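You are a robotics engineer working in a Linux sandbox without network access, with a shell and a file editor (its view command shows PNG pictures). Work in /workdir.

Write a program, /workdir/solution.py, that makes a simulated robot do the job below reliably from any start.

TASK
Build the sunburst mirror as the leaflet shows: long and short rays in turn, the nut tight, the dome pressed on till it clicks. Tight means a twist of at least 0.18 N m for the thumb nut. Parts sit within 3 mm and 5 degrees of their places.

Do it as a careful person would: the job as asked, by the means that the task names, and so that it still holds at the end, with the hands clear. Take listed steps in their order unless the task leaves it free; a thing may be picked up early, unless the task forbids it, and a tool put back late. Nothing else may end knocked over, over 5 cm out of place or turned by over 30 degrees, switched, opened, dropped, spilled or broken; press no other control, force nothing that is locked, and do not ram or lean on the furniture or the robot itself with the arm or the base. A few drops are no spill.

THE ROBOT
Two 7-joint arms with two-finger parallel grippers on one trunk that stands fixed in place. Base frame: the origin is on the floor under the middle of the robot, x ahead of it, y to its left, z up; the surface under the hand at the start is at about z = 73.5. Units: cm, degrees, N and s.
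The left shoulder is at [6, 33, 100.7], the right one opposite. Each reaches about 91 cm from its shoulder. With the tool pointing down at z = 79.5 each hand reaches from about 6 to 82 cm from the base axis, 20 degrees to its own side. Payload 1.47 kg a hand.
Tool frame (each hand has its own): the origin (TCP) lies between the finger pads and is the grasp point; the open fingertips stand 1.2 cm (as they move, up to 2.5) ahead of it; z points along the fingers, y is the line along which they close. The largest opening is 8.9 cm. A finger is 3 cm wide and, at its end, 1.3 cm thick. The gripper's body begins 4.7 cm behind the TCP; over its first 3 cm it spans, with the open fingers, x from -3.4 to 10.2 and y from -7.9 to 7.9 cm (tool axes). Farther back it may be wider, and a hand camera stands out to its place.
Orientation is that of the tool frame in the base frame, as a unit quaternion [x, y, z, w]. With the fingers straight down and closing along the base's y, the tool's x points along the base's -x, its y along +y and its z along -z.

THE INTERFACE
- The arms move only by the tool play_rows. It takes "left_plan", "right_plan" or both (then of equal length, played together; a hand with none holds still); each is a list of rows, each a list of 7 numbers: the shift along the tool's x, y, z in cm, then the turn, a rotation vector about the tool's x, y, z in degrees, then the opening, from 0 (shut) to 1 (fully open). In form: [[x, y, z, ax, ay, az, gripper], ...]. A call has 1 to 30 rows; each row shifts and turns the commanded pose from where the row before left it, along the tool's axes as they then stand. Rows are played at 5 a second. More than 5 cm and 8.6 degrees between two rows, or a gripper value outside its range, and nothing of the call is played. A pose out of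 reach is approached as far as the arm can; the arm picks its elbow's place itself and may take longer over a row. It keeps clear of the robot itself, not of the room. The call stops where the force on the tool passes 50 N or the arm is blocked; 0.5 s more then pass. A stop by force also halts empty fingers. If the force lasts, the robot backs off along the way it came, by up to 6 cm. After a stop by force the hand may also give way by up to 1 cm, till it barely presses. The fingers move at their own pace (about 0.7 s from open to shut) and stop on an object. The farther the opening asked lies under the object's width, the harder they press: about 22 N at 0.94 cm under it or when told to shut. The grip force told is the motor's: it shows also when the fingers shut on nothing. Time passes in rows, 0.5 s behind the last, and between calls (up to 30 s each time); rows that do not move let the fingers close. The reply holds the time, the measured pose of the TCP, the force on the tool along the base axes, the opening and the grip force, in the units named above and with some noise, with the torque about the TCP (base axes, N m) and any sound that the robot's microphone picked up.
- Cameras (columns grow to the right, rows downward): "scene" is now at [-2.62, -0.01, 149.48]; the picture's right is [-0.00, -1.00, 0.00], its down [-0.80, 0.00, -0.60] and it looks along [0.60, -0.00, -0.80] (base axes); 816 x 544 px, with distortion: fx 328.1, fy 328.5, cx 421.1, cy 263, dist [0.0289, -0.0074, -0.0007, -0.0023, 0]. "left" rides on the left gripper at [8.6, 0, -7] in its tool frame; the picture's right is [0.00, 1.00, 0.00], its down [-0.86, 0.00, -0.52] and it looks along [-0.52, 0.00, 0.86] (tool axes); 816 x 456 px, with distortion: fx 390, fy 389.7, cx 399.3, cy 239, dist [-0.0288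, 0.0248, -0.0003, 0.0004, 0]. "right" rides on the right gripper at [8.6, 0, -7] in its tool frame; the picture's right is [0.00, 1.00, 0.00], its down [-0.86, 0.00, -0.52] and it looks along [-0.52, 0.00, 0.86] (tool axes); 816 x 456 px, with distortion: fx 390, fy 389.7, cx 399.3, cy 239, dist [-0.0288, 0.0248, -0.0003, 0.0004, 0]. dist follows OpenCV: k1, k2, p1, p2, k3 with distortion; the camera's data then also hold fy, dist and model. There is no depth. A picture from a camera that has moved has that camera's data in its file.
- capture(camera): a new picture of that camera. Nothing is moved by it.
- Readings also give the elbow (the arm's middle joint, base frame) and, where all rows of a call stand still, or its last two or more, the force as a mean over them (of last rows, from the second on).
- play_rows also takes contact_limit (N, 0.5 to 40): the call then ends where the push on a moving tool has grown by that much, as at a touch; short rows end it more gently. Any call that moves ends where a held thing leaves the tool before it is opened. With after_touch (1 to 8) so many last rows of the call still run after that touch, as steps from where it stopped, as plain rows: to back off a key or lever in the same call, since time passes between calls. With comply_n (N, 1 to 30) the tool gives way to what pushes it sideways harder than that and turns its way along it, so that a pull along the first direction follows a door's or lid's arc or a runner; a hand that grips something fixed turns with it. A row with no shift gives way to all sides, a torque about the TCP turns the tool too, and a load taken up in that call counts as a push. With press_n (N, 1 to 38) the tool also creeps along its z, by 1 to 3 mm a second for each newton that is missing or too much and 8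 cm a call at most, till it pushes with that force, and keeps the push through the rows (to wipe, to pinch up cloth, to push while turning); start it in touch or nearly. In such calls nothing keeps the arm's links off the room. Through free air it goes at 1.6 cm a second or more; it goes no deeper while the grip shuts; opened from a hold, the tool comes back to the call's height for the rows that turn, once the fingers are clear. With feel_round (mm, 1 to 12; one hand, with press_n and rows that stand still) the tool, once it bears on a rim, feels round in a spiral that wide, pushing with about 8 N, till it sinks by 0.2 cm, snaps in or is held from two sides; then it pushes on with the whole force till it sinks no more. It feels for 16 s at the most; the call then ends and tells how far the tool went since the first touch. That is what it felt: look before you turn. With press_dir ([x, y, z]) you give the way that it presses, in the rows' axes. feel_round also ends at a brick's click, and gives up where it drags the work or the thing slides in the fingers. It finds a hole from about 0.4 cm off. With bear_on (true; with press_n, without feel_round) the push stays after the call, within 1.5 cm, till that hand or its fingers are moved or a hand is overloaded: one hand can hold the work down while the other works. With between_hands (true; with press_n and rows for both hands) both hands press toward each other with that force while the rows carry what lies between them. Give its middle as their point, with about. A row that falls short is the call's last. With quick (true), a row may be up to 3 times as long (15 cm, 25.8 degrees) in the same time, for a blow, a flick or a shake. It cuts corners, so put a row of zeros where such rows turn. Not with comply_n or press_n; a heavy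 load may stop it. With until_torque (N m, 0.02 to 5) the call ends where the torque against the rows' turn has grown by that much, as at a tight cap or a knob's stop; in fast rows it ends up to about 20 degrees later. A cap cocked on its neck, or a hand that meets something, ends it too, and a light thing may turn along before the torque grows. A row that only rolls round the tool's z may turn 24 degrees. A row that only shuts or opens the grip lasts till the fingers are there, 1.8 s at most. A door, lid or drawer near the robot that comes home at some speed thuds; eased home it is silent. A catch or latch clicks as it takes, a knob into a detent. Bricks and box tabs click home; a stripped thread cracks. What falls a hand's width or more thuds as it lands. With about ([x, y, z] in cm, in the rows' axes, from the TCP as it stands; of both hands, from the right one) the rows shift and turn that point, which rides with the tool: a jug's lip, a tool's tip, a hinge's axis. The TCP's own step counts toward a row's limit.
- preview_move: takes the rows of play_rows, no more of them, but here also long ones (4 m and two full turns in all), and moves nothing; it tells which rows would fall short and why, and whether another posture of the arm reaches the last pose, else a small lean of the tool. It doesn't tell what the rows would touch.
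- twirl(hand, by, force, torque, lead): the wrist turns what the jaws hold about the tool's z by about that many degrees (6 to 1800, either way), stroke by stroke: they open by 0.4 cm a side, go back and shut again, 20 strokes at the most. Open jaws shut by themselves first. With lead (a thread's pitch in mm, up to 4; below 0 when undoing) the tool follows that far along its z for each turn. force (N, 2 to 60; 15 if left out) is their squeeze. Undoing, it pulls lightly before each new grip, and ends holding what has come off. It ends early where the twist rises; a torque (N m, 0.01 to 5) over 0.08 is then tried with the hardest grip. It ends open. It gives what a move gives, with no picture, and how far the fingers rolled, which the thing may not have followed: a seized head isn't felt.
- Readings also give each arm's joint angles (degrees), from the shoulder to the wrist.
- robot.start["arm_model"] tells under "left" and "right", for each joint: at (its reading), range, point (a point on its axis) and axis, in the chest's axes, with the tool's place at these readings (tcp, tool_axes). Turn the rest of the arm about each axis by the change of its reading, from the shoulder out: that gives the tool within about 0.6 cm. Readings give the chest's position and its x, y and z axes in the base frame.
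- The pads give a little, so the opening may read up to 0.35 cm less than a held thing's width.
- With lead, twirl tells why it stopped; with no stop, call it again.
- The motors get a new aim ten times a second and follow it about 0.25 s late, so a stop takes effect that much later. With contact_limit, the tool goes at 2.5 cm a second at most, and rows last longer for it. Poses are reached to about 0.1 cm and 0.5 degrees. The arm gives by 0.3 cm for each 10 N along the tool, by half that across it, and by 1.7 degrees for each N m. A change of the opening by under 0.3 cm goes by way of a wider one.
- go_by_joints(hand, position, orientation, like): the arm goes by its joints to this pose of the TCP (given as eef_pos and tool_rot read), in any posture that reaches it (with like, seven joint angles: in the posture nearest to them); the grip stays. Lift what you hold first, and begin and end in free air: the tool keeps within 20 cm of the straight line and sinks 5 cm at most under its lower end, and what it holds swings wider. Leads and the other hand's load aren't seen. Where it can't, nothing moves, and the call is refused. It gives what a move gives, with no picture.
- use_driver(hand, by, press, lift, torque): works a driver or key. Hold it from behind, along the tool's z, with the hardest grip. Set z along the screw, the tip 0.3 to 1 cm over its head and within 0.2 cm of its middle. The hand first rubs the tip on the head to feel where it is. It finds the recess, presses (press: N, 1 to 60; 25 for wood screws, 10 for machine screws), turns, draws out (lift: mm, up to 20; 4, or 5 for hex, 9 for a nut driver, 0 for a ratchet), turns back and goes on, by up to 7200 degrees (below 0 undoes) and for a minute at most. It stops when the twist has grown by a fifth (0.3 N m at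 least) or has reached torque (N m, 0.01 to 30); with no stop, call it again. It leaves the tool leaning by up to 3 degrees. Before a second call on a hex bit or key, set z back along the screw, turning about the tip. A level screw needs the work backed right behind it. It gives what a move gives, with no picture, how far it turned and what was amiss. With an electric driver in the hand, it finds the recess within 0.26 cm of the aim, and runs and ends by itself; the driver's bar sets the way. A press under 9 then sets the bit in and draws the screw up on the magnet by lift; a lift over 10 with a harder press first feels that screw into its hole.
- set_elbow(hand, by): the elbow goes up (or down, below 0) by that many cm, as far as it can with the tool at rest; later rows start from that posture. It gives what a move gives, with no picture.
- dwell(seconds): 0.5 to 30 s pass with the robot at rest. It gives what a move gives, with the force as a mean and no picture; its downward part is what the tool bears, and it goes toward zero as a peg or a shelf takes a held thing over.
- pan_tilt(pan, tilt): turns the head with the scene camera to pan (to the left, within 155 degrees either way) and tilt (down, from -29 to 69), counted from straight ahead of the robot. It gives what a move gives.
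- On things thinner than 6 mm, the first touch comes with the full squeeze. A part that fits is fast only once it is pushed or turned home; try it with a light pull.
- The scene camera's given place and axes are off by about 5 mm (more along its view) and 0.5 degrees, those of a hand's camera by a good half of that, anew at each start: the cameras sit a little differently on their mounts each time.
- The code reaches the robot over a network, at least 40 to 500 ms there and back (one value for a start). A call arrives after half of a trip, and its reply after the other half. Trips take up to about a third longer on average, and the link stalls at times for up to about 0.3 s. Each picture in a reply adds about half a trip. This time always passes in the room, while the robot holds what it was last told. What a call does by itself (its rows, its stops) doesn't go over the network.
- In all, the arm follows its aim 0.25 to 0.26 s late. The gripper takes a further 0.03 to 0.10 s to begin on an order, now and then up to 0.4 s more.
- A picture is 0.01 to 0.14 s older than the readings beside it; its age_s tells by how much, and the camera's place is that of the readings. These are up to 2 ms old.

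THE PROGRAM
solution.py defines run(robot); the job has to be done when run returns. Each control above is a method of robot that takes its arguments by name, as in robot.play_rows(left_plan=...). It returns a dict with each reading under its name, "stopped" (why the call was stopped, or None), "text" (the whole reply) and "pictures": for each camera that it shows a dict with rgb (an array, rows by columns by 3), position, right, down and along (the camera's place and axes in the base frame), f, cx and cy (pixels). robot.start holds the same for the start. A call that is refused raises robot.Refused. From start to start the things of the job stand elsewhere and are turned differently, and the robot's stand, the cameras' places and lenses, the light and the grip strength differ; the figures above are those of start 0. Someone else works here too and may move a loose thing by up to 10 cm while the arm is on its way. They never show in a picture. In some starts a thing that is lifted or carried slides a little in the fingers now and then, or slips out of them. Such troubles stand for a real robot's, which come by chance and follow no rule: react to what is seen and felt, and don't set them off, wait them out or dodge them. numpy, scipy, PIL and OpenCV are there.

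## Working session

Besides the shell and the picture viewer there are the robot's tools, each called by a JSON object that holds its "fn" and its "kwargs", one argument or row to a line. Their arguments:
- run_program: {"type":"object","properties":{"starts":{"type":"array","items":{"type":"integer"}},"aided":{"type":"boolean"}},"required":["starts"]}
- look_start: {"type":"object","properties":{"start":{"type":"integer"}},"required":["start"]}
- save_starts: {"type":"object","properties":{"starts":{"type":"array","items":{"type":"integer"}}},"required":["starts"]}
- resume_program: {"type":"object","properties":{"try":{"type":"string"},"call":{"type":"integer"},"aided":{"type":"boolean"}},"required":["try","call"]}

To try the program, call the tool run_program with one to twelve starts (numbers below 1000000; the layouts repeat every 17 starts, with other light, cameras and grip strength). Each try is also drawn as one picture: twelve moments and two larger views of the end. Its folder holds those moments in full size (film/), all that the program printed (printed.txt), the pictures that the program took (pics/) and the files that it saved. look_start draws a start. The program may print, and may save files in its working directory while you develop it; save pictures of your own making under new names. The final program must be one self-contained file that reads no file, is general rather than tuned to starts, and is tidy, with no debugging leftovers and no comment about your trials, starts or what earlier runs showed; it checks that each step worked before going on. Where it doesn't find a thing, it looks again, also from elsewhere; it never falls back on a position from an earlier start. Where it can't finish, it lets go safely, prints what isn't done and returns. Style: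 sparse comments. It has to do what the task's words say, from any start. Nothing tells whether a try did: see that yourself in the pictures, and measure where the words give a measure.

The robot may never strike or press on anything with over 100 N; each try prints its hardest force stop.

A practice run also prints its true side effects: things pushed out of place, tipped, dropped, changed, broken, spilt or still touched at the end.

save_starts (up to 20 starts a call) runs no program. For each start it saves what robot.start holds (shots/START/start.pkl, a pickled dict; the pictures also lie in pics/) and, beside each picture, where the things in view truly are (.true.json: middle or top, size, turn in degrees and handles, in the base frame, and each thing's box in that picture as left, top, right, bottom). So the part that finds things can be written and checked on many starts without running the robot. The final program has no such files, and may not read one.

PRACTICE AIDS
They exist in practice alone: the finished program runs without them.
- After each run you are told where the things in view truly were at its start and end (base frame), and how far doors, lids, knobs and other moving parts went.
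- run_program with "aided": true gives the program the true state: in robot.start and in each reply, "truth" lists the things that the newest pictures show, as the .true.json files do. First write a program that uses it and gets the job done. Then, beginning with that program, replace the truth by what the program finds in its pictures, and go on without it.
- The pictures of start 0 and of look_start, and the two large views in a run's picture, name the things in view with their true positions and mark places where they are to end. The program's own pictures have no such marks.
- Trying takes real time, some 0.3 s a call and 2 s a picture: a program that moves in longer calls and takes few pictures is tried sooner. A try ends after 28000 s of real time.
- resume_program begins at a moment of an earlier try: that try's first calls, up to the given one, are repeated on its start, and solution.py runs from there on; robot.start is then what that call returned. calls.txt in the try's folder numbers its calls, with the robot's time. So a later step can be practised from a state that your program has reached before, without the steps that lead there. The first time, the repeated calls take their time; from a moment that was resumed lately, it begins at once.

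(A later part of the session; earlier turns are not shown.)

```bash
cd /workdir/dev; cat src/e_scene.py
```

```text
# ---------------------------------------------------------------- the table and what is on it

CELL = 0.5
GRID = np.dstack(np.meshgrid(np.arange(12, 102, CELL), np.arange(-72, 76, CELL), indexing="ij"))
LEVELS = np.arange(0.5, 29)


def box_points(xs, ys, zs, spacing):
    axes = [np.linspace(low, high, int((high - low) / spacing) + 2) for low, high in (xs, ys, zs)]
    points = np.array(list(itertools.product(*axes)))
    return points[np.any([np.isin(points[:, i], (axis[0], axis[-1])) for i, axis in enumerate(axes)], 0)]


BOXES = np.array([((-3.6, 10.4), (-7.9, 7.9), (-7.7, -4.6)), ((-4.8, 12.3), (-6.5, 6.5), (-14, -7.7)),
                  ((-5.5, 5.5), (-5.5, 5.5), (-29, -14))])
BODY = np.vstack([box_points(*box, 2.5) for box in BOXES])
FINGER = box_points((-1.5, 1.5), (0, 1.3), (-4.5, 0), 0.5)


def finger_points(gap):
    points = FINGER + (0, gap / 2, tip_ahead(gap))
    return np.vstack([points, points * (1, -1, 1)])


def hands_apart(one, other):
    points = (BODY @ other.axes.T + other.p - one.p) @ one.axes
    outside = np.maximum(np.maximum(BOXES[:, None, :, 0] - points, points - BOXES[:, None, :, 1]), 0)
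    return float(np.linalg.norm(outside, axis=-1).min())


def lookup(layer, points):
    index = np.round((np.asarray(points)[..., :2] - GRID[0, 0]) / CELL).astype(int)
    return layer[np.clip(index[..., 0], 0, len(layer) - 1), np.clip(index[..., 1], 0, layer.shape[1] - 1)]


def distance_from(mask):
    return ndimage.distance_transform_edt(~mask) * CELL


class Scene:
    """The job's parts, and the space that other things may take up: all that no picture has shown to be empty."""

    def __init__(self, hub=None):
        self.parts = []
        self.hub_model = hub or Part("hub", np.zeros(2))
        self.solid = np.ones(GRID.shape[:2] + LEVELS.shape, bool)
        self.bare = np.zeros(GRID.shape[:2], bool)
        self.inside = self.height = self.from_things = self.from_tall = None

    def of_kind(self, kind):
        return sorted((part for part in self.parts if part.kind == kind), key=lambda part: -part.score)

    @property
    def hub(self):
        return next(iter(self.of_kind("hub")), None)

    def pieces(self, without=()):
        return [piece for part in self.parts if part not in without for piece in part.pieces()]

    def solids(self, without=()):
        return [solid for piece in self.pieces(without) for solid in piece.solids()]

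    def missing(self):
        kinds = [piece.kind for piece in self.pieces()]
        return [kind for kind, count in NEEDED.items() for _ in range(count - kinds.count(kind))]

    def nearest(self, part, within):
        near = [other for other in self.of_kind(part.kind) if length(other.xy - part.xy) < within]
        return min(near, key=lambda other: length(other.xy - part.xy), default=None)

    def forget(self, part):
        self.parts = [other for other in self.parts if other is not part]

    def find_hub(self, view):
        """The hub with what is built on it, first looked for where it was."""
        if self.hub:
            if view.shows(self.hub.edges()[:, :3]).mean() < 0.3 or length(self.hub.xy - view.position[:2]) > 16:
                return []
            hub = view.refine(self.hub)
            if hub.score > 0.6:
                return [replace(hub, score=hub.score + 1)]
        return view.detect([self.hub_model])

    def observe(self, *views):
        built = [piece.kind for piece in self.hub_model.pieces()]
        models = [Part(kind, np.zeros(2)) for kind, count in NEEDED.items() if built.count(kind) < count]
        hubs = [hub for view in views if view.arm for hub in self.find_hub(view)]
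        if hubs:
            self.set_hub(max(hubs, key=lambda hub: hub.score))
        elif self.hub and any(view.misses(self.hub) for view in views):
            self.forget(self.hub)
        fallen = [part for part in self.parts if part.fallen]
        taken = fallen + (self.hub.pieces() if self.hub else [])
        loose = [part for part in self.parts if part.kind != "hub" and not part.fallen]
        found = []
        for part in sorted((p for view in views if view.arm for p in view.detect(models) + view.track(loose)), key=lambda p: -p.score):
            if not any(part.overlaps(other) for other in found + taken):
                found.append(part)
        self.parts = found + [part for part in self.parts if part.kind == "hub" or not (
            any(part.overlaps(other) for other in found) or any(view.misses(part) for view in views))]
        self.carve(views)

    def examine(self, views, centre, lost=None):
        """Observes, and searches these views of one place for all that is lost, missing or new, in whatever way it lies."""
        before = self.parts
        self.observe(*views)
        if len(views) < 3 or not views[0].arm.calibrated:
            return
        new = [part for part in self.parts if part.kind != "hub" and length(part.xy - centre) < 14 and not any(
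            old.kind == part.kind and length(old.xy - part.xy) < 1 for old in before)]
        self.parts = [part for part in self.parts if part not in new]
        wanted = Counter([lost]) | Counter(part.kind for part in new) | Counter(self.missing())
        for kind in [kind for kind in wanted.elements() if kind not in (None, "hub")][:3]:
            part = Search(views, centre, self.solids()).find(kind)
            note("search", part, "roll", part.roll, "pitch", float(part.pitch), truth=part)
            if part.score > 0.35:
                self.parts.append(replace(part, score=part.score + 1))
        self.parts += [part for part in new if not any(part.overlaps(other) for other in self.parts)]
        self.carve(views)

    def small_things(self):
        """Where low things lie that aren't known as parts."""
        things, count = ndimage.label(self.height > 0)
        return [GRID[things == i].mean(0) for i in range(1, count + 1) if np.sum(things == i) > 12 and self.height[things == i].max() < 7]

    def set_hub(self, hub):
        self.hub_model = hub
        self.parts = [hub] + [part for part in self.parts if part.kind != "hub"]

    def carve(self, views):
        for view in views:
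            table = (view.blue > -0.16).astype(np.uint8)
            table = cv2.morphologyEx(table, cv2.MORPH_CLOSE, np.ones((5, 5)))
            empty = table.copy()
            for piece in self.pieces():
                view.cover(empty, piece, 1, 0.7 if view.arm else 2.0)
            empty = cv2.erode(empty, np.ones((5, 5))) * view.open
            x, y, z = np.nonzero(self.solid)
            self.solid[x, y, z] = sample(empty, view.project(np.column_stack([GRID[x, y], TABLE + LEVELS[z]]))) == 0
            self.bare |= sample((view.blue > -0.1) * view.open, view.project(np.insert(GRID, 2, TABLE, 2))) > 0
        patches, _ = ndimage.label(ndimage.binary_opening(self.bare, iterations=3))
        top = np.argwhere(patches == 1 + np.bincount(patches.ravel(), minlength=2)[1:].argmax())
        if len(top) == 0:
            raise Trouble("the table is not in sight")
        hull = cv2.fillConvexPoly(np.zeros(patches.shape, np.uint8), cv2.convexHull(top[:, ::-1].astype(np.int32)), 1) > 0
        self.inside = distance_from(~hull) - distance_from(hull)
        self.measure_heights()

    def measure_heights(self):
        self.height = np.cumprod(self.solid, 2).sum(2) * (self.inside > 1.5)
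        self.height = np.where(self.height > 0, self.height + 0.8, 0)
        things, _ = ndimage.label(self.height > 0)
        for thing in np.unique(things[self.height > 20]):
            # A tall thing with a long straight foot toward the robot is a leaflet, and leans back from it.
            cells = things == thing
            depths = [GRID[cells] @ unit(angle) for angle in range(-35, 36)]
            depth = max((depth - depth.min() for depth in depths), key=lambda depth: np.sum(depth < 1.5))
            if np.sum(depth < 1.5) * CELL ** 2 > 18:
                self.height[cells] = np.minimum(self.height[cells], 2.5 + 2.0 * depth)
        self.from_things, self.from_tall = distance_from(self.height > 0), distance_from(self.height > 7)

    def room(self, pose, gap, without=(), load=None):
        """How far the fingers and their load stay from the parts; below zero if the hand meets anything."""
        fingers = finger_points(gap) @ pose.axes.T + pose.p
        points = np.vstack([fingers, BODY @ pose.axes.T + pose.p] + ([np.insert(load.rim(), 2, load.z, 1)] if load else []))
        foreign = lookup(self.height, points)
        if np.any((foreign > 0) & (points[:, 2] < TABLE + foreign)):
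            return -1.0
        room = 2.0
        for piece in self.solids(without):
            low = points[points[:, 2] < piece.z + piece.height + abs(piece.pitch) / 12 + 0.25]
            if len(low) and length(piece.xy - pose.p[:2]) < 22:
                room = min(room, piece.distance(low).min())
        return float(room)
```

```bash
cd /workdir; ls; ls -d */ ; ls dev; ls -d tries/* 2>/dev/null | tail -5; cat dev/t_check.py; sed -n 320,342p dev/src/g_job.py
```

```text
__pycache__
dev
pics
runs
shots
solution.py
start0
tmp
__pycache__/
dev/
pics/
runs/
shots/
start0/
tmp/
build.sh
cases.py
e1.py
e2.py
e3.py
e4.py
e5.py
e6.py
e7.py
e8.py
e9.py
ed.py
final.py
final_v1.py
final_v2.py
final_v3.py
geo.py
idx.py
lib0.py
lint.py
note.py
off.py
res.sh
s1.py
src
src_v1
src_v2
src_v3
src_v4
src_v5
src_v6
t_123.py
t_bz.py
t_check.py
t_circ.py
t_col.py
t_d2.py
t_det.py
t_det2.py
t_det3.py
t_dome.py
t_fall.py
t_gauge.py
t_gauge2.py
t_h2.py
t_h3.py
t_hand.py
t_hover.py
t_hub.py
t_ins.py
t_ov.py
t_plan.py
t_prof.py
t_roll.py
t_scene.py
t_scene2.py
t_scores.py
t_scores2.py
t_surveys.py
t_tray.py
t_wedge.py
truth.py
view.py
vis0.py
x1.py
x2.py
x3.py
x4.py
x5.py
x6.py
x7.py
xres.py
from off import *
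import idx, re, sol
sol.note=lambda *a,**k:None
def last_check(run,f=None):
    P=idx.pics(run); f=f or P[max(P)]
    v=view(f,6.25); v.arm.calibrated=5
    xy=(v.pose.p+v.pose.axes@(2.5,0,7))[:2]
    m=Part('hub',xy,slots={s:('long','short')[s%2] for s in range(12)},stack=['bezel','nut','dome'])
    best=max((v.fit(replace(m,yaw=y),(10,6,4,3)) for y in range(0,60,3)),key=lambda p:p.score)
    p=v.fit(best.seat('dome'),(10,6,4,3))
    print(run,f.split('/')[-1],'hub',np.round(best.xy,1),round(best.score,2),'dome',round(p.score,2),np.round(p.xy-best.xy,2))
    return v,best,p
if __name__=='__main__':
    ims=[]
    for run,f in (('038_start126','757_right'),('038_start133','899_right'),('038_start126','997_left'),('038_start127',None)):
        v,h,p=last_check(run,f and f'../runs/{run}/pics/{f}.png')
        im=v.picture['rgb'][...,::-1].copy()
        for part,c in ((h.seat('dome'),(0,255,0)),(p,(0,0,255))):
            for u in v.project(part.edges()[:,:3]): cv2.circle(im,tuple(np.round(u).astype(int)),1,c,-1)
        u=v.project(at(h.xy,TABLE+3)).astype(int); ims.append(cv2.resize(cv2.getRectSubPix(im,(400,300),(float(u[0]),float(u[1]))),None,fx=1.5,fy=1.5))
    cv2.imwrite('../tmp/v.png',np.vstack([np.hstack(ims[:2]),np.hstack(ims[2:])]))
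    for d in sorted(glob.glob('../runs/03[078]_*')): last_check(d.split('/')[-1])
            raise Trouble("the hub can't be moved")

    def bring(self, arm, yaw, height):
        """Carries the load over the hub and sees where the hub is now."""
        hub = self.hub
        return self.sight(arm, hub, Pose(at(hub.xy, TABLE + arm.grip.offset[2]), yaw), height)

    def add_ray(self, kind):
        plan = self.insertion(kind, self.current)
        if plan is None:
            hub, rays = self.hub, self.scene.of_kind(kind)
            blockers = [part for slot in self.free_slots(kind) for part in self.crowding(hub.seat(kind, slot), None, 3.0)]
            return self.set_aside(blockers or rays, hub.xy, shared=not blockers)
        ray, grip, slot = plan
        arm = grip.arm
        self.pick(grip, ray)
        self.failures.append((arm.name, grip.pose_for(self.hub.seat(kind, slot))))
        for _ in range(2):
            seat = self.bring(arm, grip.pose_for(self.hub.seat(kind, slot)).yaw, 5.5).seat(kind, slot)
            if self.crowding(seat, None, 0.3):
                raise Trouble("something lies in the way of the slot")
            pose = grip.pose_for(seat)
            self.travel(arm, pose.raised(CARRY))
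```

```bash
cd /workdir/dev; cat src/c_parts.py; cat src/d_vision.py
```

```text
# ---------------------------------------------------------------- parts

RAYS = ("long", "short")
NEEDED = {"hub": 1, "long": 6, "short": 6, "bezel": 1, "nut": 1, "dome": 1}
HEIGHT = {"hub": 1.4, "stud": 2.8, "long": 1.4, "short": 1.4, "bezel": 1.4, "rim": 1.4, "tray": 0.4, "nut": 1.2, "dome": 2.3}
RADIUS = {"hub": 5.55, "stud": 0.45, "bezel": 5.35, "rim": 5.35, "tray": 5.35, "nut": 1.5, "dome": 2.75}
# A ray's place is the point where it is gripped; its profile is (along, half width) from there.
PROFILE = {"long": np.array([(0, 0.49), (2.65, 0.49), (2.65, 0.7), (3.4, 1.05), (8.9, 1.05), (10.85, 0.08)]) - (5.3, 0),
           "short": np.array([(0, 0.49), (2.65, 0.49), (2.65, 0.7), (3.45, 0.83), (5.8, 0.83), (7.75, 0.08)]) - (5.3, 0)}
SEAT_RADIUS = 8.375               # from the stud to the place of a seated ray
SEAT_HEIGHT = {"bezel": 1.4, "nut": 1.8, "dome": 1.85}


def ring(radius, count):
    return radius * unit(np.arange(count) * 360 / count).T


def circle_edges(radius, z, count):
    """Edges are rows of a point, its tangent and whether the left side is known to be the brighter one."""
    return np.array([[radius * x, radius * y, z, -y, x, 0, 0] for x, y in ring(1, count)])


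def ray_edges(kind):
    rows = [[PROFILE[kind][0, 0], y, 1.4, 0, 1, 0, 0] for y in np.linspace(-0.3, 0.3, 6)]
    for a, b in zip(PROFILE[kind], PROFILE[kind][1:]):
        count = int(length(b - a) / 0.25)
        along = (b - a) / length(b - a)
        for t, side in itertools.product(range(count), (1, -1)):
            x, y = a + (t + 0.5) / count * (b - a)
            rows.append([x, side * y, 1.4 if y < 0.5 else 1.3, along[0], side * along[1], 0, 0])
    return np.array(rows)


def moved(edges, p, axes):
    return np.hstack([edges[:, :3] @ axes.T + p, edges[:, 3:6] @ axes.T, edges[:, 6:]])


EDGES = {"long": ray_edges("long"), "short": ray_edges("short"),
         "bezel": np.vstack([circle_edges(5.33, 1.2, 72), circle_edges(1.7, 0.38, 36), circle_edges(0.42, 0.38, 12)]),
         "washer": np.vstack([circle_edges(1.7, 0.38, 32), circle_edges(0.42, 0.38, 16)]),
         "nut": np.vstack([circle_edges(1.27, 1.2, 32), circle_edges(0.42, 1.2, 24)]),
         "dome": circle_edges(2.62, 1.9, 56),
         "slot": np.array([[r, side * 0.54, 1.1, side, 0, 0, 1] for r in np.linspace(3.4, 5.1, 7) for side in (1, -1)]),
         "wedge": np.array([[5.5, y, 1.1, 0, 1, 0, 1] for y in np.linspace(-0.55, 0.55, 5)])}
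UNDERSIDE = {"nut": np.vstack([circle_edges(1.46, 0, 32), circle_edges(0.42, 0, 24)]),
             "dome": np.vstack([circle_edges(2.72, 0, 40), circle_edges(1.8, 0, 40)])}


@dataclass(eq=False)
class Part:
    kind: str
    xy: np.ndarray
    yaw: float = 0.0
    z: float = TABLE
    score: float = 0.0
    view: object = None                            # where it was last seen
    slots: dict = field(default_factory=dict)      # of the hub: the kind of ray in each filled slot
    stack: list = field(default_factory=list)      # of the hub: what is on its stud
    roll: int = 0                                  # of a fallen part: quarter turns that took its top to its left
    pitch: float = 0.0                             # of a fallen part: how it slopes up toward its yaw

    @property
    def propped(self):
        return self.z > TABLE + 0.3 or self.pitch != 0

    @property
    def fallen(self):
        return self.roll != 0 or self.propped

    @property
    def height(self):
        return 2 * PROFILE[self.kind][:, 1].max() if self.roll % 2 else HEIGHT[self.kind]

    def seat(self, kind, slot=None):
        """A part of this kind in its place on the hub."""
        if kind not in RAYS:
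            return Part(kind, self.xy, self.yaw, self.z + SEAT_HEIGHT[kind])
        yaw = self.yaw + 30 * slot
        return Part(kind, self.xy + SEAT_RADIUS * unit(yaw), yaw, self.z)

    def pieces(self):
        stud = [Part("stud", self.xy, z=self.z)] * (self.kind == "hub")
        return [self] + stud + [self.seat(kind, slot) for slot, kind in self.slots.items()] + [self.seat(k) for k in self.stack]

    def solids(self):
        return [replace(self, kind="rim"), replace(self, kind="tray")] if self.kind == "bezel" else [self]

    def own_edges(self):
        if self.kind != "hub":
            return EDGES[self.kind]
        origin, edges = np.zeros(3), []
        for slot, kind in self.slots.items():
            blade = EDGES[kind][EDGES[kind][:, 0] > -2.2][::3]
            edges.append(moved(blade, at(SEAT_RADIUS * unit(30 * slot), 0), rot_z(30 * slot)))
        if self.stack:
            shown = [circle_edges(5.33, 1.2, 96)] + [circle_edges(1.7, 0.38, 64)] * (self.stack == ["bezel"])
            return np.vstack(edges + [moved(np.vstack(shown), SEAT_HEIGHT["bezel"] * UP, np.eye(3))])
        edges += [moved(EDGES["wedge"], origin, rot_z(30 * slot + 15)) for slot in range(12)]
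        edges += [moved(EDGES["slot"], origin, rot_z(30 * slot)) for slot in range(12) if slot not in self.slots]
        return np.vstack(edges)

    def edges(self):
        return moved(self.own_edges(), at(self.xy, self.z), rot_z(self.yaw))

    def outline(self):
        if self.kind not in RAYS:
            return self.xy + ring(RADIUS[self.kind], 32)
        half = PROFILE[self.kind]
        return self.xy + np.vstack([half, half[::-1] * (1, -1)]) @ rot_z(self.yaw)[:2, :2].T

    def distance(self, points):
        """From points to the outline; below zero inside."""
        offset = np.asarray(points)[..., :2] - self.xy
        if self.kind not in RAYS:
            beyond = np.linalg.norm(offset, axis=-1) - RADIUS[self.kind]
            return np.maximum(beyond, -0.8 - beyond) if self.kind == "rim" else beyond
        x, y = offset @ unit(self.yaw), abs(offset @ unit(self.yaw + 90))
        along, width = PROFILE[self.kind].T
        beyond, beside = np.maximum(along[0] - x, x - along[-1]), y - np.interp(x, along, width)
        return np.hypot(np.maximum(beyond, 0), np.maximum(beside, 0)) + np.minimum(np.maximum(beyond, beside), 0)

    def gap_to(self, other):
        return float(min(a.distance(b.rim()).min() for a, b in ((self, other), (other, self))))

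    def rim(self):
        """Points all along the outline, and the middle."""
        corners = self.outline()
        shares = np.linspace(0, 1, 8 if self.kind in RAYS else 1, endpoint=False)[:, None, None]
        return np.vstack([*(corners + shares * (np.roll(corners, -1, 0) - corners)), self.xy])

    def overlaps(self, other):
        """Whether the two take up much the same place."""
        apart = length(self.xy - other.xy)
        if self.kind == other.kind and apart < 1.6 and abs(wrap(self.yaw - other.yaw)) < 15:
            return True
        return apart < 8 and max(np.mean(a.distance(b.rim()) < 0.6) for a, b in ((self, other), (other, self))) > 0.5


# ---------------------------------------------------------------- vision

SCALE = 5                         # pixels per cm in a view from straight above
GOLD = -0.7                       # what is less blue than this is golden
SILVER = ("short", "dome")
LEAST_SCORE = {"hub": 1.15, "long": 1.25, "short": 1.35, "bezel": 1.15, "nut": 1.3, "dome": 1.1}
LEAST_FROM_AFAR = {**LEAST_SCORE, "bezel": 0.85}        # glare can wash out the bezel's inner edges


def sample(image, uv):
    count = uv.size // 2
    rows = np.zeros((count // 512 + 1, 512, 2), np.float32)
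    rows.reshape(-1, 2)[:count] = uv.reshape(-1, 2)
    values = cv2.remap(image, rows, None, cv2.INTER_LINEAR)
    return values.reshape(-1, *image.shape[2:])[:count].reshape(uv.shape[:-1] + image.shape[2:])


def finger_corners(gap, side):
    """Corners of a finger and its linkage in the tool frame."""
    tip = tip_ahead(gap)
    levels = ((tip, 0.0, 1.4), (tip - 4.6, 0.0, 2.3), (tip - 6.5, 0.0, 4.2))
    return np.array([[x, side * (gap / 2 + y), z] for z, *ys in levels for y in ys for x in (-1.6, 1.6)])


class View:
    """A picture and the place of its camera. Blueness is counted from that of the table."""

    def __init__(self, picture, arm=None):
        self.picture, self.arm = picture, arm
        self.log = np.log(picture["rgb"].astype(np.float32) + 10)
        self.blue = cv2.GaussianBlur(self.log[..., 2] - self.log[..., 0], (0, 0), 1.0)
        self.blue -= max(np.median(self.blue[self.blue > np.percentile(self.blue, 96) - 0.13]), 0.1)
        self.open = np.zeros(self.blue.shape, np.uint8)
        self.open[4:-4, 4:-4] = 1
        self.remount(arm.mount if arm else np.zeros(6))
        if arm:
            self.pose = arm.pose
            for side in (1, -1):
                self.paint(self.open, finger_corners(arm.opening, side) @ self.pose.axes.T + self.pose.p, 0)

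    def remount(self, mount):
        u, _, v = np.linalg.svd(np.array([self.picture[axis] for axis in ("right", "down", "along")], float))
        self.position = np.array(self.picture["position"]) + mount[:3] @ u @ v
        self.axes = rot(mount[3:]) @ u @ v

    def project(self, points):
        q = (points - self.position) @ self.axes.T
        x, y = (np.clip(q[..., i] / np.maximum(q[..., 2], 0.1), -1.6, 1.6) for i in (0, 1))
        k1, k2, p1, p2, k3 = self.picture["dist"]
        r2 = x * x + y * y
        radial = 1 + r2 * (k1 + r2 * (k2 + r2 * k3))
        u = x * radial + 2 * p1 * x * y + p2 * (r2 + 2 * x * x)
        v = y * radial + 2 * p2 * x * y + p1 * (r2 + 2 * y * y)
        return np.stack([self.picture["f"] * u + self.picture["cx"], self.picture["fy"] * v + self.picture["cy"]], -1)

    def paint(self, image, points, value):
        cv2.fillConvexPoly(image, cv2.convexHull(np.round(self.project(points)).astype(np.int32)), value)

    def shows(self, points):
        return sample(self.open, self.project(points)) > 0

    def cover(self, image, part, value, margin):
        """Paints a part's silhouette, widened by a margin."""
        outline = part.outline()
        outline = (outline[:, None] + ring(margin, 8)).reshape(-1, 2)
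        self.paint(image, np.vstack([np.insert(outline, 2, part.z + z, 1) for z in (0, part.height)]), value)

    def colours(self, part):
        """The blueness at points all over a part's top, as far as they are in sight."""
        points = np.insert(part.xy + 0.6 * (part.outline() - part.xy), 2, part.z + 1.2, 1)
        points = np.vstack([points, (points + np.roll(points, 3, 0)) / 2])
        return sample(self.blue, self.project(points))[self.shows(points)]

    def misses(self, part):
        """Whether there is bare table where the part should be. An uncorrected camera can tell only from near by."""
        if self.arm and not self.arm.calibrated and length(at(part.xy, part.z) - self.position) > 30:
            return False
        colours = self.colours(part)
        return len(colours) >= 8 and np.mean(colours > -0.1) > 0.5

    def measure(self, edges, reach):
        """The strongest edge within some pixels of each model edge: its place, its normal and whether it is there."""
        uv = self.project(edges[:, :3])
        tangent = self.project(edges[:, :3] + 0.01 * edges[:, 3:6]) - uv
        tangent /= np.maximum(np.linalg.norm(tangent, axis=1, keepdims=True), 1e-9)
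        normal = tangent[:, ::-1] * (-1, 1)
        steps = np.arange(-reach - 1, reach + 1.01, 0.25)
        line = uv[:, None] + steps[:, None] * normal[:, None]
        profile = np.mean([sample(self.log, line + aside * tangent[:, None]) for aside in (-1.5, 0, 1.5)], 0)
        jump = profile[:, :-8] - profile[:, 8:]
        jump = np.where(edges[:, 6:] > 0, jump[..., 0], np.linalg.norm(jump, axis=-1))
        best = np.clip(jump.argmax(1), 1, jump.shape[1] - 2)
        a, b, c = (jump[np.arange(len(best)), best + i] for i in (-1, 0, 1))
        offset = steps[4 + best] + 0.25 * np.clip(0.5 * (a - c) / np.minimum(a - 2 * b + c, -1e-6), -1, 1)
        return uv + offset[:, None] * normal, normal, (b > 0.15) & (sample(self.open, line) > 0).all(1)

    def misfit(self, edges, measured):
        uv, normal, found = measured
        return ((self.project(edges[:, :3]) - uv) * normal).sum(1)[found]

    def fit(self, part, reaches=(7, 5, 3), rises=False):
        """The part moved onto its edges in the picture, scored by the share of the visible edges that agree."""
        own = part.own_edges()
        turns = part.kind in RAYS or part.kind == "hub"

        def edges(x):
            return moved(own, at(x, x[3] if rises else part.z), rot_z(x[2] if turns else part.yaw))

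        def misfit(x):
            return np.append(self.misfit(edges(x), measured), (x - start) * (0.05, 0.05, 0.02, 0.5))

        x = start = np.array([*part.xy, part.yaw, part.z])
        for reach in reaches:
            measured = self.measure(edges(x), reach)
            x = least_squares(misfit, x, loss="cauchy", f_scale=0.7, max_nfev=12).x
        visible = max(self.shows(edges(x)[:, :3]).sum(), 0.35 * len(own))
        agreeing = (abs(self.misfit(edges(x), measured)) < (2.0 if part.slots else 1.3)).sum()
        return replace(part, xy=x[:2], yaw=x[2], z=x[3], score=float(agreeing / visible), view=self)

    def refine(self, rough):
        """Fits a roughly placed part. An uncorrected camera misjudges heights a little, so the height is then left free."""
        if self.position[2] > TABLE + 25:
            return self.fit(rough, (4, 3))
        if self.arm.calibrated:
            return self.fit(rough)
        part = self.fit(rough, (9, 6, 4, 3), rises=True)
        return replace(part, z=rough.z, score=part.score * (abs(part.z - rough.z) < 1.5))

    def from_above(self, centre, radius, z):
        """Maps of edge direction and of what isn't table, as seen from straight above."""
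        steps = (np.arange(4 * int(radius * SCALE)) + 0.5) / (2 * SCALE) - int(radius * SCALE) / SCALE
        x, y = np.meshgrid(centre[0] + steps, centre[1] + steps)
        uv = self.project(np.stack([x, y, np.full_like(x, z)], -1))
        log, blue, seen = (cv2.resize(sample(image, uv), None, fx=0.5, fy=0.5, interpolation=cv2.INTER_AREA)
                           for image in (self.log, self.blue, self.open.astype(np.float32)))
        seen = cv2.erode(seen, np.ones((3, 3))) > 0.99
        dx, dy = cv2.Scharr(log, -1, 1, 0) / 16, cv2.Scharr(log, -1, 0, 1) / 16
        xx, yy, xy = (dx * dx).sum(-1), (dy * dy).sum(-1), (dx * dy).sum(-1)
        table = np.clip(cv2.dilate(cv2.blur(np.where(seen, blue, -1), (5, 5)), np.ones((21, 21))), -0.12, 0.05)
        thing = np.clip((table - blue - 0.07) / 0.12, 0, 1)
        maps = np.dstack([(xx - yy) / (xx + yy + 0.1), 2 * xy / (xx + yy + 0.1), thing - 0.5]) * seen[..., None]
        return maps.astype(np.float32), centre - (int(radius * SCALE) - 0.5) / SCALE

    def search(self, model, maps, corner, least):
        """Places where a part like the model may lie, best first."""
        span = 180 if model.kind in RAYS else 30 if model.stack else 15 if model.kind == "hub" else 0
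        yaws = model.yaw + np.arange(-span, span + 1, 5)
        stencils = [stencil(replace(model, xy=np.zeros(2), yaw=yaw)) for yaw in yaws]
        half = max(len(s) for s in stencils) // 2
        size = [fft.next_fast_len(len(maps) + half, True)] * 2
        spectrum = fft.rfft2(maps.transpose(2, 0, 1), size)
        scores = [fft.irfft2((spectrum * fft.rfft2(s.transpose(2, 0, 1), size).conj()).sum(0), size) for s in stencils]
        scores = np.array([np.roll(score, len(s) // 2, (0, 1))[:len(maps), :len(maps)] for score, s in zip(scores, stencils)])
        best = scores.max(0)
        rows, columns = np.nonzero((best > least) & (best == cv2.dilate(best, np.ones((9, 9)))))
        found = [replace(model, xy=corner + np.array([c, r]) / SCALE, yaw=yaws[scores[:, r, c].argmax()], score=float(best[r, c]))
                 for r, c in zip(rows, columns)]
        return sorted(found, key=lambda part: -part.score)

    def track(self, parts):
        """Those of these parts that show clearly where they were."""
        near = [part for part in parts if length(at(part.xy, part.z) - self.position) < 25
                and self.shows(part.edges()[:, :3]).mean() > 0.8 and not self.misses(part)]
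        return [replace(part, score=part.score + 0.5) for part in map(self.refine, near) if part.score > 0.6]

    def detect(self, models):
        """All parts like the models that lie below the camera, scored by their match and their fit together."""
        height = self.position[2] - TABLE
        maps, corner = self.from_above(self.position[:2] + height * self.axes[2, :2], min(1.2 * height, 34), TABLE + 1.3)
        least, found = LEAST_FROM_AFAR if height > 30 else LEAST_SCORE, []
        for model in models:
            rivals = []
            for rough in self.search(model, maps, corner, 0.4 if model.kind == "hub" else 0.5)[:12]:
                if any(part.overlaps(rough) for part in rivals if part.score > 1.5):
                    continue
                part = self.refine(rough)
                part.score += rough.score
                colours = self.colours(part)
                golden = len(colours) > 0 and np.median(colours) < GOLD
                if part.score > least[part.kind] and not (golden and part.kind in SILVER):
                    rivals.append(part)
            found += rivals
        return found


def stencil(part):
    """What the maps of a view from above hold where this part lies, weighted so that a match sums to about one."""
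    pieces = part.pieces()
    half = int(SCALE * (max(np.linalg.norm(piece.outline(), axis=1).max() for piece in pieces) + 1.6)) + 1
    steps = np.arange(-half, half + 1) / SCALE
    distance = np.min([piece.distance(np.dstack(np.meshgrid(steps, steps))) for piece in pieces], 0)
    inside, around = distance < -0.1, (distance > 0.6) & (distance < 1.5)
    edges = part.edges()
    doubled = 2 * np.arctan2(edges[:, 4], edges[:, 3]) + np.pi
    image = np.zeros(distance.shape + (2,))
    columns, rows = np.round(edges[:, :2].T * SCALE).astype(int) + half
    np.add.at(image, (rows, columns), np.column_stack([np.cos(doubled), np.sin(doubled)]) / len(edges))
    return 0.5 * np.dstack([image, inside / inside.sum() - around / around.sum()]).astype(np.float32)


def calibrate(views, part):
    """The correction of a hand camera's mount that makes its views of one part agree, and how well they then do."""
    def edges(x):
        return replace(part, xy=x[6:8], yaw=x[8]).edges()

    def misfit(x, measured):
        model = edges(x)
        for view in views:
            view.remount(x[:6])
        prior = np.concatenate([x[:6], 0.1 * (x[6:] - start[6:])])
        return np.concatenate([view.misfit(model, m) for view, m in zip(views, measured)] + [prior])

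    x = start = np.concatenate([views[0].arm.mount, part.xy, [part.yaw]])
    measured = []
    for view in views:
        sighted = max((p for p in view.detect([part]) if p.overlaps(part)), key=lambda p: p.score, default=None)
        if sighted is None:
            return None
        sighted.yaw = part.yaw + wrap(sighted.yaw - part.yaw, 30)
        measured.append(view.measure(sighted.edges(), 3))
    for reach in (4, 3, None):
        x = least_squares(misfit, x, args=(measured,), loss="soft_l1", f_scale=0.5).x
        errors = misfit(x, measured)
        if reach:
            measured = [view.measure(edges(x), reach) for view in views]
    return x[:6] if np.median(abs(errors)) < 0.9 else None
```

```bash
cd /workdir; for r in runs/038_start126 runs/038_start133; do echo == $r; cat $r/printed.txt | head -60; done; grep -n "def viewpoint" -A22 dev/src/f_plan.py; grep -n "heard_click\|sounds" dev/src/*.py
```

```text
== runs/038_start126
the long has been moved
the long is not where it was
the dome is not on the stud
== runs/038_start133
the fingers missed the nut
the right arm was stopped in row 16 (right hand): the held thing left the tool; the commanded pose is now the measured one
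the long is not where it was
the nut doesn't come tight
the dome is not on the stud
82:    def viewpoint(self, arm, pose, gap, height=7.0):
83-        """A pose from which the camera sees what lies at this one."""
84-        spots = (pose.shifted(-pose.axes @ (ahead, 0, height)) for ahead in (2.5, 1, 4, -0.5))
85-        return next((spot for spot in spots if self.allows(arm, spot, gap)), None)
86-
87-    def check_poses(self, arm):
88-        """Poses that show the hub from all sides."""
89-        poses = []
90-        for twist, height, ahead, aside in CHECK_VIEWS:
91-            yaw = arm.azimuth(self.hub.xy) + 180 + twist
92-            spots = (Pose(at(self.hub.xy + ahead * unit(yaw) + aside * unit(yaw + 90), TABLE + 2.8 + height + up), yaw) for up in (0, 4))
93-            poses += [spot for spot in spots if self.allows(arm, spot, 4.0) and self.failed(arm, spot) < 2][:1]
94-        return poses
95-
96-    def to_calibrate(self):
97-        """An arm that can see the hub from more sides than its camera was calibrated from."""
98-        arms = (arm for arm in self.arms if self.scene.hub and arm.calibrated < len(CHECK_VIEWS))
99-        return next((arm for arm in arms if len(self.check_poses(arm)) > max(arm.calibrated, 2)), None)
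100-
101-    def approach_gap(self, part, pose):
102-        hold = HOLD[part.kind]
103-        least = hold.narrow - 0.4 * (part.fallen and part.kind == "nut")
104-        gaps = [gap for gap in np.linspace(hold.wide, least, 3) if self.scene.room(pose, gap, [part]) > 0.1]
dev/src/b_arm.py:56:        self.sounds = ""
dev/src/b_arm.py:72:    def heard_click(self):
dev/src/b_arm.py:73:        return "snap" in self.sounds or "click" in self.sounds
dev/src/b_arm.py:105:        self.sounds += str(reply.get("heard") or "")
dev/src/g_job.py:540:        note("dome", arm.sounds, arm.pose.p[2] - TABLE, self.readings["stopped"])
dev/src/g_job.py:546:            arm.sounds = ""
dev/src/g_job.py:551:                self.push(arm, press_n=force, **{} if arm.heard_click else {"feel_round": 4})
dev/src/g_job.py:552:                if arm.heard_click:
dev/src/g_job.py:554:            self.clicked = arm.heard_click
dev/src/g_job.py:570:        self.clicked = arm.heard_click or abs(arm.pose.p[2] - top) < 0.2
```

```bash
cd /workdir; cat dev/src/b_arm.py; grep -l "doesn't click" runs/*/printed.txt; grep -h "^dome" runs/*/printed.txt | tail -40
```

```text
# ---------------------------------------------------------------- arms

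@dataclass
class Pose:
    """A tool pose: yaw is where the hand camera looks, tilt a rotation vector away from fingers-down."""
    p: np.ndarray
    yaw: float
    tilt: np.ndarray = None

    def __post_init__(self):
        self.p = np.array(self.p, float)
        self.tilt = np.zeros(3) if self.tilt is None else np.array(self.tilt, float)

    @classmethod
    def of(cls, p, axes):
        normal = np.cross(-UP, axes[:, 2])
        tilt = normal / max(length(normal), 1e-9) * np.degrees(np.arctan2(length(normal), -axes[2, 2]))
        return cls(p, heading(-(rot(-tilt) @ axes)[:, 0]), tilt)

    @property
    def axes(self):
        return rot(self.tilt) @ rot_z(self.yaw) @ np.diag([-1.0, 1.0, -1.0])

    def shifted(self, by):
        return Pose(self.p + by, self.yaw, self.tilt)

    def raised(self, by):
        return self.shifted(by * UP)

    def backed(self, by):
        return self.shifted(-by * self.axes[:, 2])

    def height(self, z):
        return Pose(at(self.p, z), self.yaw, self.tilt)


def lean(direction, angle):
    """The tilt that swings the fingertips toward a heading."""
    return angle * at(unit(direction - 90), 0)


class Arm:
    WRIST_GAP = 38                # the last joint is kept this far from its dead point
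    SPAN = 64.0                   # from the shoulder to the wrist, with the elbow still bent

    def __init__(self, robot, name, readings):
        self.robot, self.name, self.readings = robot, name, readings
        self.side = 1 if name == "left" else -1
        self.shoulder = np.array(readings["chest position"]) + robot.start["arm_model"][name]["point"][0]
        self.park = Pose([30, 46 * self.side, HIGH], 180)
        self.mount = np.zeros(6)
        self.calibrated = 0       # the number of views that the mount was found from
        self.gap = min(self.opening, FULL_OPENING)
        self.aim = self.pose
        self.grip = None
        self.sounds = ""

    @property
    def pose(self):
        axes = Rotation.from_quat(self.readings[self.name + "_tool_rot"]).as_matrix()
        return Pose.of(self.readings[self.name + "_eef_pos"], axes)

    @property
    def opening(self):
        return self.readings[self.name + "_opening"]

    @property
    def joints(self):
        return self.readings[self.name + "_joint angles"]

    @property
    def heard_click(self):
        return "snap" in self.sounds or "click" in self.sounds

    def azimuth(self, p):
        return heading(p[:2] - self.shoulder[:2])

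    def twist(self, pose):
        """The roll of the wrist from its middle position."""
        return (pose.yaw - self.azimuth(pose.p)) % 360 - 180

    def wrist(self, pose):
        return pose.p - 24.7 * pose.axes[:, 2]

    def stretch(self, pose):
        wrist = self.wrist(pose) - self.shoulder
        return length(wrist - 7.6 * rot(pose.tilt) @ at(unit(heading(wrist)), 0))

    def reaches(self, pose, spare=0.0):
        return (abs(self.twist(pose)) < 180 - self.WRIST_GAP and length((self.wrist(pose) - self.shoulder)[:2]) > 19
                and self.stretch(pose) < self.SPAN - spare)

    def forearm(self, pose):
        """Points between the wrist and where the elbow will be."""
        wrist = self.wrist(pose)
        return np.linspace(wrist, 0.35 * wrist + 0.65 * self.shoulder + 22 * UP, 8)

    def call(self, control, **arguments):
        try:
            reply = getattr(self.robot, control)(**arguments)
        except self.robot.Refused as refusal:
            self.aim = self.pose
            raise Trouble(f"the {self.name} arm refused: {refusal}")
        self.readings.update(reply)
        self.sounds += str(reply.get("heard") or "")
        return reply

    def course(self, start, goal, twist, step):
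        """Poses on the straight way to the goal, with the wrist turning through its middle."""
        def between(t):
            p = start.p + t * (goal.p - start.p)
            yaw = self.azimuth(p) + 180 + twist + t * (self.twist(goal) - twist)
            return Pose(p, yaw, start.tilt + t * (goal.tilt - start.tilt))

        fine = np.linspace(0, 1, 13)
        poses = [between(t) for t in fine]
        effort = [max(length(b.p - a.p) / step, (abs(wrap(b.yaw - a.yaw)) + length(b.tilt - a.tilt)) / 7.5)
                  for a, b in zip(poses, poses[1:])]
        effort = np.concatenate([[0], np.cumsum(np.maximum(effort, 1e-6))])
        pace = np.ones(int(np.ceil(effort[-1])))
        if step > 1 and effort[-1] > 0.5:
            pace = np.concatenate([[0.4], pace, [0.4, 0.15]])
        return [between(t) for t in np.interp(np.cumsum(pace) / pace.sum() * effort[-1], effort, fine)]

    def twist_now(self):
        rough = self.side * self.joints[6]
        return rough + wrap(self.twist(self.aim) - rough)

    def play(self, rows, **options):
        rows = [[float(v) for v in row[:6]] + [float(np.clip(row[6] / FULL_OPENING, 0, 1))] for row in rows]
        for first in range(0, len(rows), 30):
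            reply = self.call("play_rows", **{self.name + "_plan": rows[first:first + 30]}, **options)
            if reply["stopped"] or "out of reach" in reply["text"]:
                self.aim = self.pose
                return reply["stopped"] or "out of reach"
        return None

    def follow(self, poses, **options):
        rows = []
        for pose in poses:
            axes = self.aim.axes.T
            turn = Rotation.from_matrix(axes @ pose.axes).as_rotvec(degrees=True)
            rows.append([*axes @ (pose.p - self.aim.p), *turn, self.gap])
            self.aim = pose
        return self.play(rows, **options)

    def move(self, *goals, step=4.0, **options):
        """Goes through the goals; returns why it stopped short, if it did."""
        poses, start, twist = [], self.aim, self.twist_now()
        for goal in goals:
            poses += self.course(start, goal, twist, step)
            start, twist = goal, self.twist(goal)
        return self.follow(poses, **options)

    def go(self, *goals, **options):
        stopped = self.move(*goals, **options)
        if stopped:
            raise Trouble(f"the {self.name} arm was {stopped}")

    def settle(self, goal):
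        """Goes to a nearby pose and takes out what the arm falls short by."""
        self.go(goal, step=2.0)
        for _ in range(3):
            pose = self.pose
            shift, turn = goal.p - pose.p, wrap(goal.yaw - pose.yaw)
            if length(shift[:2]) < 0.04 and abs(shift[2]) < 0.1 and abs(turn) < 0.4:
                break
            self.go(Pose(self.aim.p + shift, self.aim.yaw + turn, self.aim.tilt), step=1.0)

    def lower(self, z, limit=3.0, step=0.2):
        """Sinks to a height, or until it touches something; returns whether it did."""
        return bool(self.move(self.aim.raised(z - self.pose.p[2]), step=step, contact_limit=limit))

    def sink(self, z, slack):
        """Sinks to a height, going round in small circles under light pressure where it catches; returns whether it got there."""
        self.lower(z - 0.35, 2.0, 0.12)
        for radius in (0.12, 0.22, 0.3):
            if self.pose.p[2] < z + slack:
                break
            points = np.vstack([np.zeros(2), ring(radius, 8), (radius, 0), np.zeros(2)])
            self.play([[*step, 0, 0, 0, 0, self.gap] for step in np.diff(points, axis=0)], press_n=2)
            self.aim = self.pose
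            note("  stir", radius, self.pose.p[2] - z)
        return self.pose.p[2] < z + slack

    def rise(self, by):
        self.go(self.aim.raised(by), step=2.0)

    def set_gap(self, gap):
        self.gap = gap
        self.play([[0, 0, 0, 0, 0, 0, gap]] * 2)

    def unwind(self, pose):
        """Goes to a pose in free air, with the elbow straight above the arm if the joints find a way there."""
        like = [-self.side * self.azimuth(pose.p), -30, 0, 140, 0, 70, self.side * self.twist(pose)]
        try:
            self.call("go_by_joints", hand=self.name, position=pose.p.tolist(), like=[float(v) for v in like],
                      orientation=Rotation.from_matrix(pose.axes).as_quat().tolist())
            self.aim = pose
        except Trouble:
            self.move(pose)

    def picture(self):
        return View(self.robot.capture(camera=self.name)["pictures"][self.name], self)
dome [ 53.05613368 -20.8243492 ] 0.625
```

```bash
cd /workdir/dev; diff final_v2.py final_v3.py | head -150; cat off.py; cat idx.py; cat ed.py
```

```text
393c393,396
<         return length(self.xy - other.xy) < 8 and max(np.mean(a.distance(b.rim()) < 0.6) for a, b in ((self, other), (other, self))) > 0.5
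---
>         apart = length(self.xy - other.xy)
>         if self.kind == other.kind and apart < 1.6 and abs(wrap(self.yaw - other.yaw)) < 15:
>             return True
>         return apart < 8 and max(np.mean(a.distance(b.rim()) < 0.6) for a, b in ((self, other), (other, self))) > 0.5
401a405
> LEAST_FROM_AFAR = {**LEAST_SCORE, "bezel": 0.85}        # glare can wash out the bezel's inner edges
469c473,475
<         """Whether there is bare table where the part should be."""
---
>         """Whether there is bare table where the part should be. An uncorrected camera can tell only from near by."""
>         if self.arm and not self.arm.calibrated and length(at(part.xy, part.z) - self.position) > 30:
>             return False
562c568
<         found = []
---
>         least, found = LEAST_FROM_AFAR if height > 30 else LEAST_SCORE, []
572c578
<                 if part.score > LEAST_SCORE[part.kind] and not (golden and part.kind in SILVER):
---
>                 if part.score > least[part.kind] and not (golden and part.kind in SILVER):
"""offline helpers"""
import sys,glob,json,time,pickle,os
sys.path.insert(0,'/workdir/dev')
import numpy as np, cv2
np.set_printoptions(suppress=True,precision=2,linewidth=200)
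src=''.join(open(f).read() for f in sorted(glob.glob('/workdir/dev/src/*.py')))
_t=f'/workdir/tmp/sol{os.getpid()}.tmp'; open(_t,'w').write(src); os.replace(_t,'/workdir/tmp/sol.py'); sys.path.insert(0,'/workdir/tmp')
from sol import *
from geo import load
from truth import layout
class FakeArm:
    def __init__(s,p,opening=1.0,mount=None):
        A=np.array([p['right'],p['down'],p['along']],float); u,_,v=np.linalg.svd(A); A=u@v
        a=np.radians(31.2); C=np.array([[0,1,0],[-np.cos(a),0,-np.sin(a)],[-np.sin(a),0,np.cos(a)]])
        R=A.T@C; s.pose=Pose.of(np.array(p['position'])-R@[8.6,0,-7],R); s.opening=opening; s.mount=np.zeros(6) if mount is None else mount
def view(f,opening=1.0,mount=None):
    p=load(f); v=View(p,None if 'scene' in f else FakeArm(p,opening,mount)); v.file=f; return v
def survey(s):
    d=f"/workdir/runs/{'017' if s<9 else '018'}_start{s}/pics"
    return [view(f) for f in sorted(glob.glob(d+'/*.png')) if '000_' not in f]
def true_parts(s):
    out=[]
    for k,xy,yaw in layout(s):
        if k in RAYS: xy=xy-unit(yaw)*(PROFILE[k][0,0]+PROFILE[k][-1,0])/2
        out.append(Part(k,xy,yaw))
    return out
def draw(v,parts,col=(0,255,0),im=None,label=True):
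    if im is None:
        im=v.picture['rgb'][:,:,::-1].copy(); im[v.open==0]=im[v.open==0]//2+np.array([0,0,60],np.uint8)
    for p in parts:
        for u in v.project(p.edges()[:,:3]): 
            if abs(u).max()<2000: cv2.circle(im,(int(round(u[0])),int(round(u[1]))),0,col,-1)
        u=v.project(at(p.xy,p.z))
        if label and abs(u).max()<2000: cv2.putText(im,f'{p.kind} {p.score:.2f}',(int(u[0]),int(u[1])),0,.45,(0,0,255),1)
    return im
import glob,re,sys,os
def pics(run,skip=None):
    """call number (as in log.txt) -> picture file"""
    caps=[int(l.split()[0]) for l in open(f'/workdir/runs/{run}/calls.txt') if 'capture' in l]
    fs=sorted([f for f in glob.glob(f'/workdir/runs/{run}/pics/*.png') if '/000_' not in f],key=lambda f:int(re.findall(r'/(\d+)_[a-z]+.png',f)[0]))
    if skip is None: skip={'022_start1':502,'032_start36':421}.get(run,0)
    return {c-skip:f for c,f in zip(caps[::-1],fs[::-1])}
def mounts(run):
    m={}
    if run.startswith('022'): run='019_start1'
    if run.endswith('start36'): run='028_start36'
    for l in open(f'/workdir/runs/{run}/log.txt'):
        w=l.split()
        if len(w)>2 and w[1]=='mount' and 'None' not in l: m[w[2]]=eval(l[l.index('['):l.index(']')+1])
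    return m
if __name__=='__main__':
    p=pics(sys.argv[1]); print(' '.join(p[int(c)] for c in sys.argv[2:]))
def sub(f,a,b,n=1):
    p='/workdir/dev/src/'+f; s=open(p).read(); assert s.count(a)>=1,(f,a); open(p,'w').write(s.replace(a,b,n))
def between(f,a,b,new):
    p='/workdir/dev/src/'+f; s=open(p).read(); i=s.index(a); j=s.index(b,i) if b else len(s); open(p,'w').write(s[:i]+new+s[j:])
```

```bash
cd /workdir; tail -c 1500 runs/038_start127/calls.txt; echo; grep -n -i "snap\|click" runs/038_start12[67]/calls.txt | cut -c1-400 | head -20; grep -h "dome " runs/0[12]*/printed.txt | grep -i "^dome\|^[0-9. ]*dome" | head -30
```

```text
y_rows
544 1150.7 s play_rows
545 1151.5 s play_rows
546 1152.3 s play_rows
547 1153.1 s play_rows
548 1154.0 s play_rows
549 1158.0 s play_rows
550 1159.2 s play_rows
551 1161.8 s play_rows
552 1162.6 s play_rows
553 1163.4 s play_rows
554 1164.2 s play_rows
555 1165.8 s play_rows
556 1166.8 s play_rows
557 1169.7 s play_rows
558 1169.8 s capture
559 1174.7 s play_rows
560 1175.5 s play_rows
561 1176.4 s play_rows
562 1177.2 s play_rows
563 1178.0 s play_rows
564 1179.4 s play_rows
565 1187.2 s play_rows
566 1189.2 s play_rows
567 1190.1 s play_rows
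568 1190.9 s play_rows
569 1191.8 s play_rows
570 1194.6 s play_rows
571 1197.3 s play_rows
572 1198.3 s play_rows
573 1204.3 s play_rows
574 1205.5 s play_rows
575 1206.7 s play_rows
576 1207.6 s play_rows
577 1208.4 s play_rows
578 1209.4 s play_rows
579 1211.2 s play_rows
580 1212.5 s play_rows
581 1213.5 s play_rows
582 1214.3 s play_rows
583 1215.3 s play_rows
584 1216.7 s play_rows
585 1218.5 s play_rows
586 1225.1 s play_rows
587 1226.0 s play_rows
588 1228.2 s go_by_joints
589 1229.8 s play_rows
590 1234.1 s play_rows
591 1234.2 s capture
592 1236.8 s play_rows
593 1237.6 s play_rows
594 1240.0 s play_rows
595 1241.4 s play_rows
596 1243.0 s play_rows
597 1247.0 s play_rows
598 1247.1 s capture
599 1249.3 s play_rows
600 1250.2 s play_rows
601 1253.0 s play_rows
602 1254.7 s play_rows
603 1255.9 s play_rows
604 1257.5 s play_rows
605 1260.3 s play_rows
606 1260.4 s capture
607 1266.7 s play_rows
608 1267.9 s go_by_joints

dome [ 53.05613368 -20.8243492 ] 0.625
```

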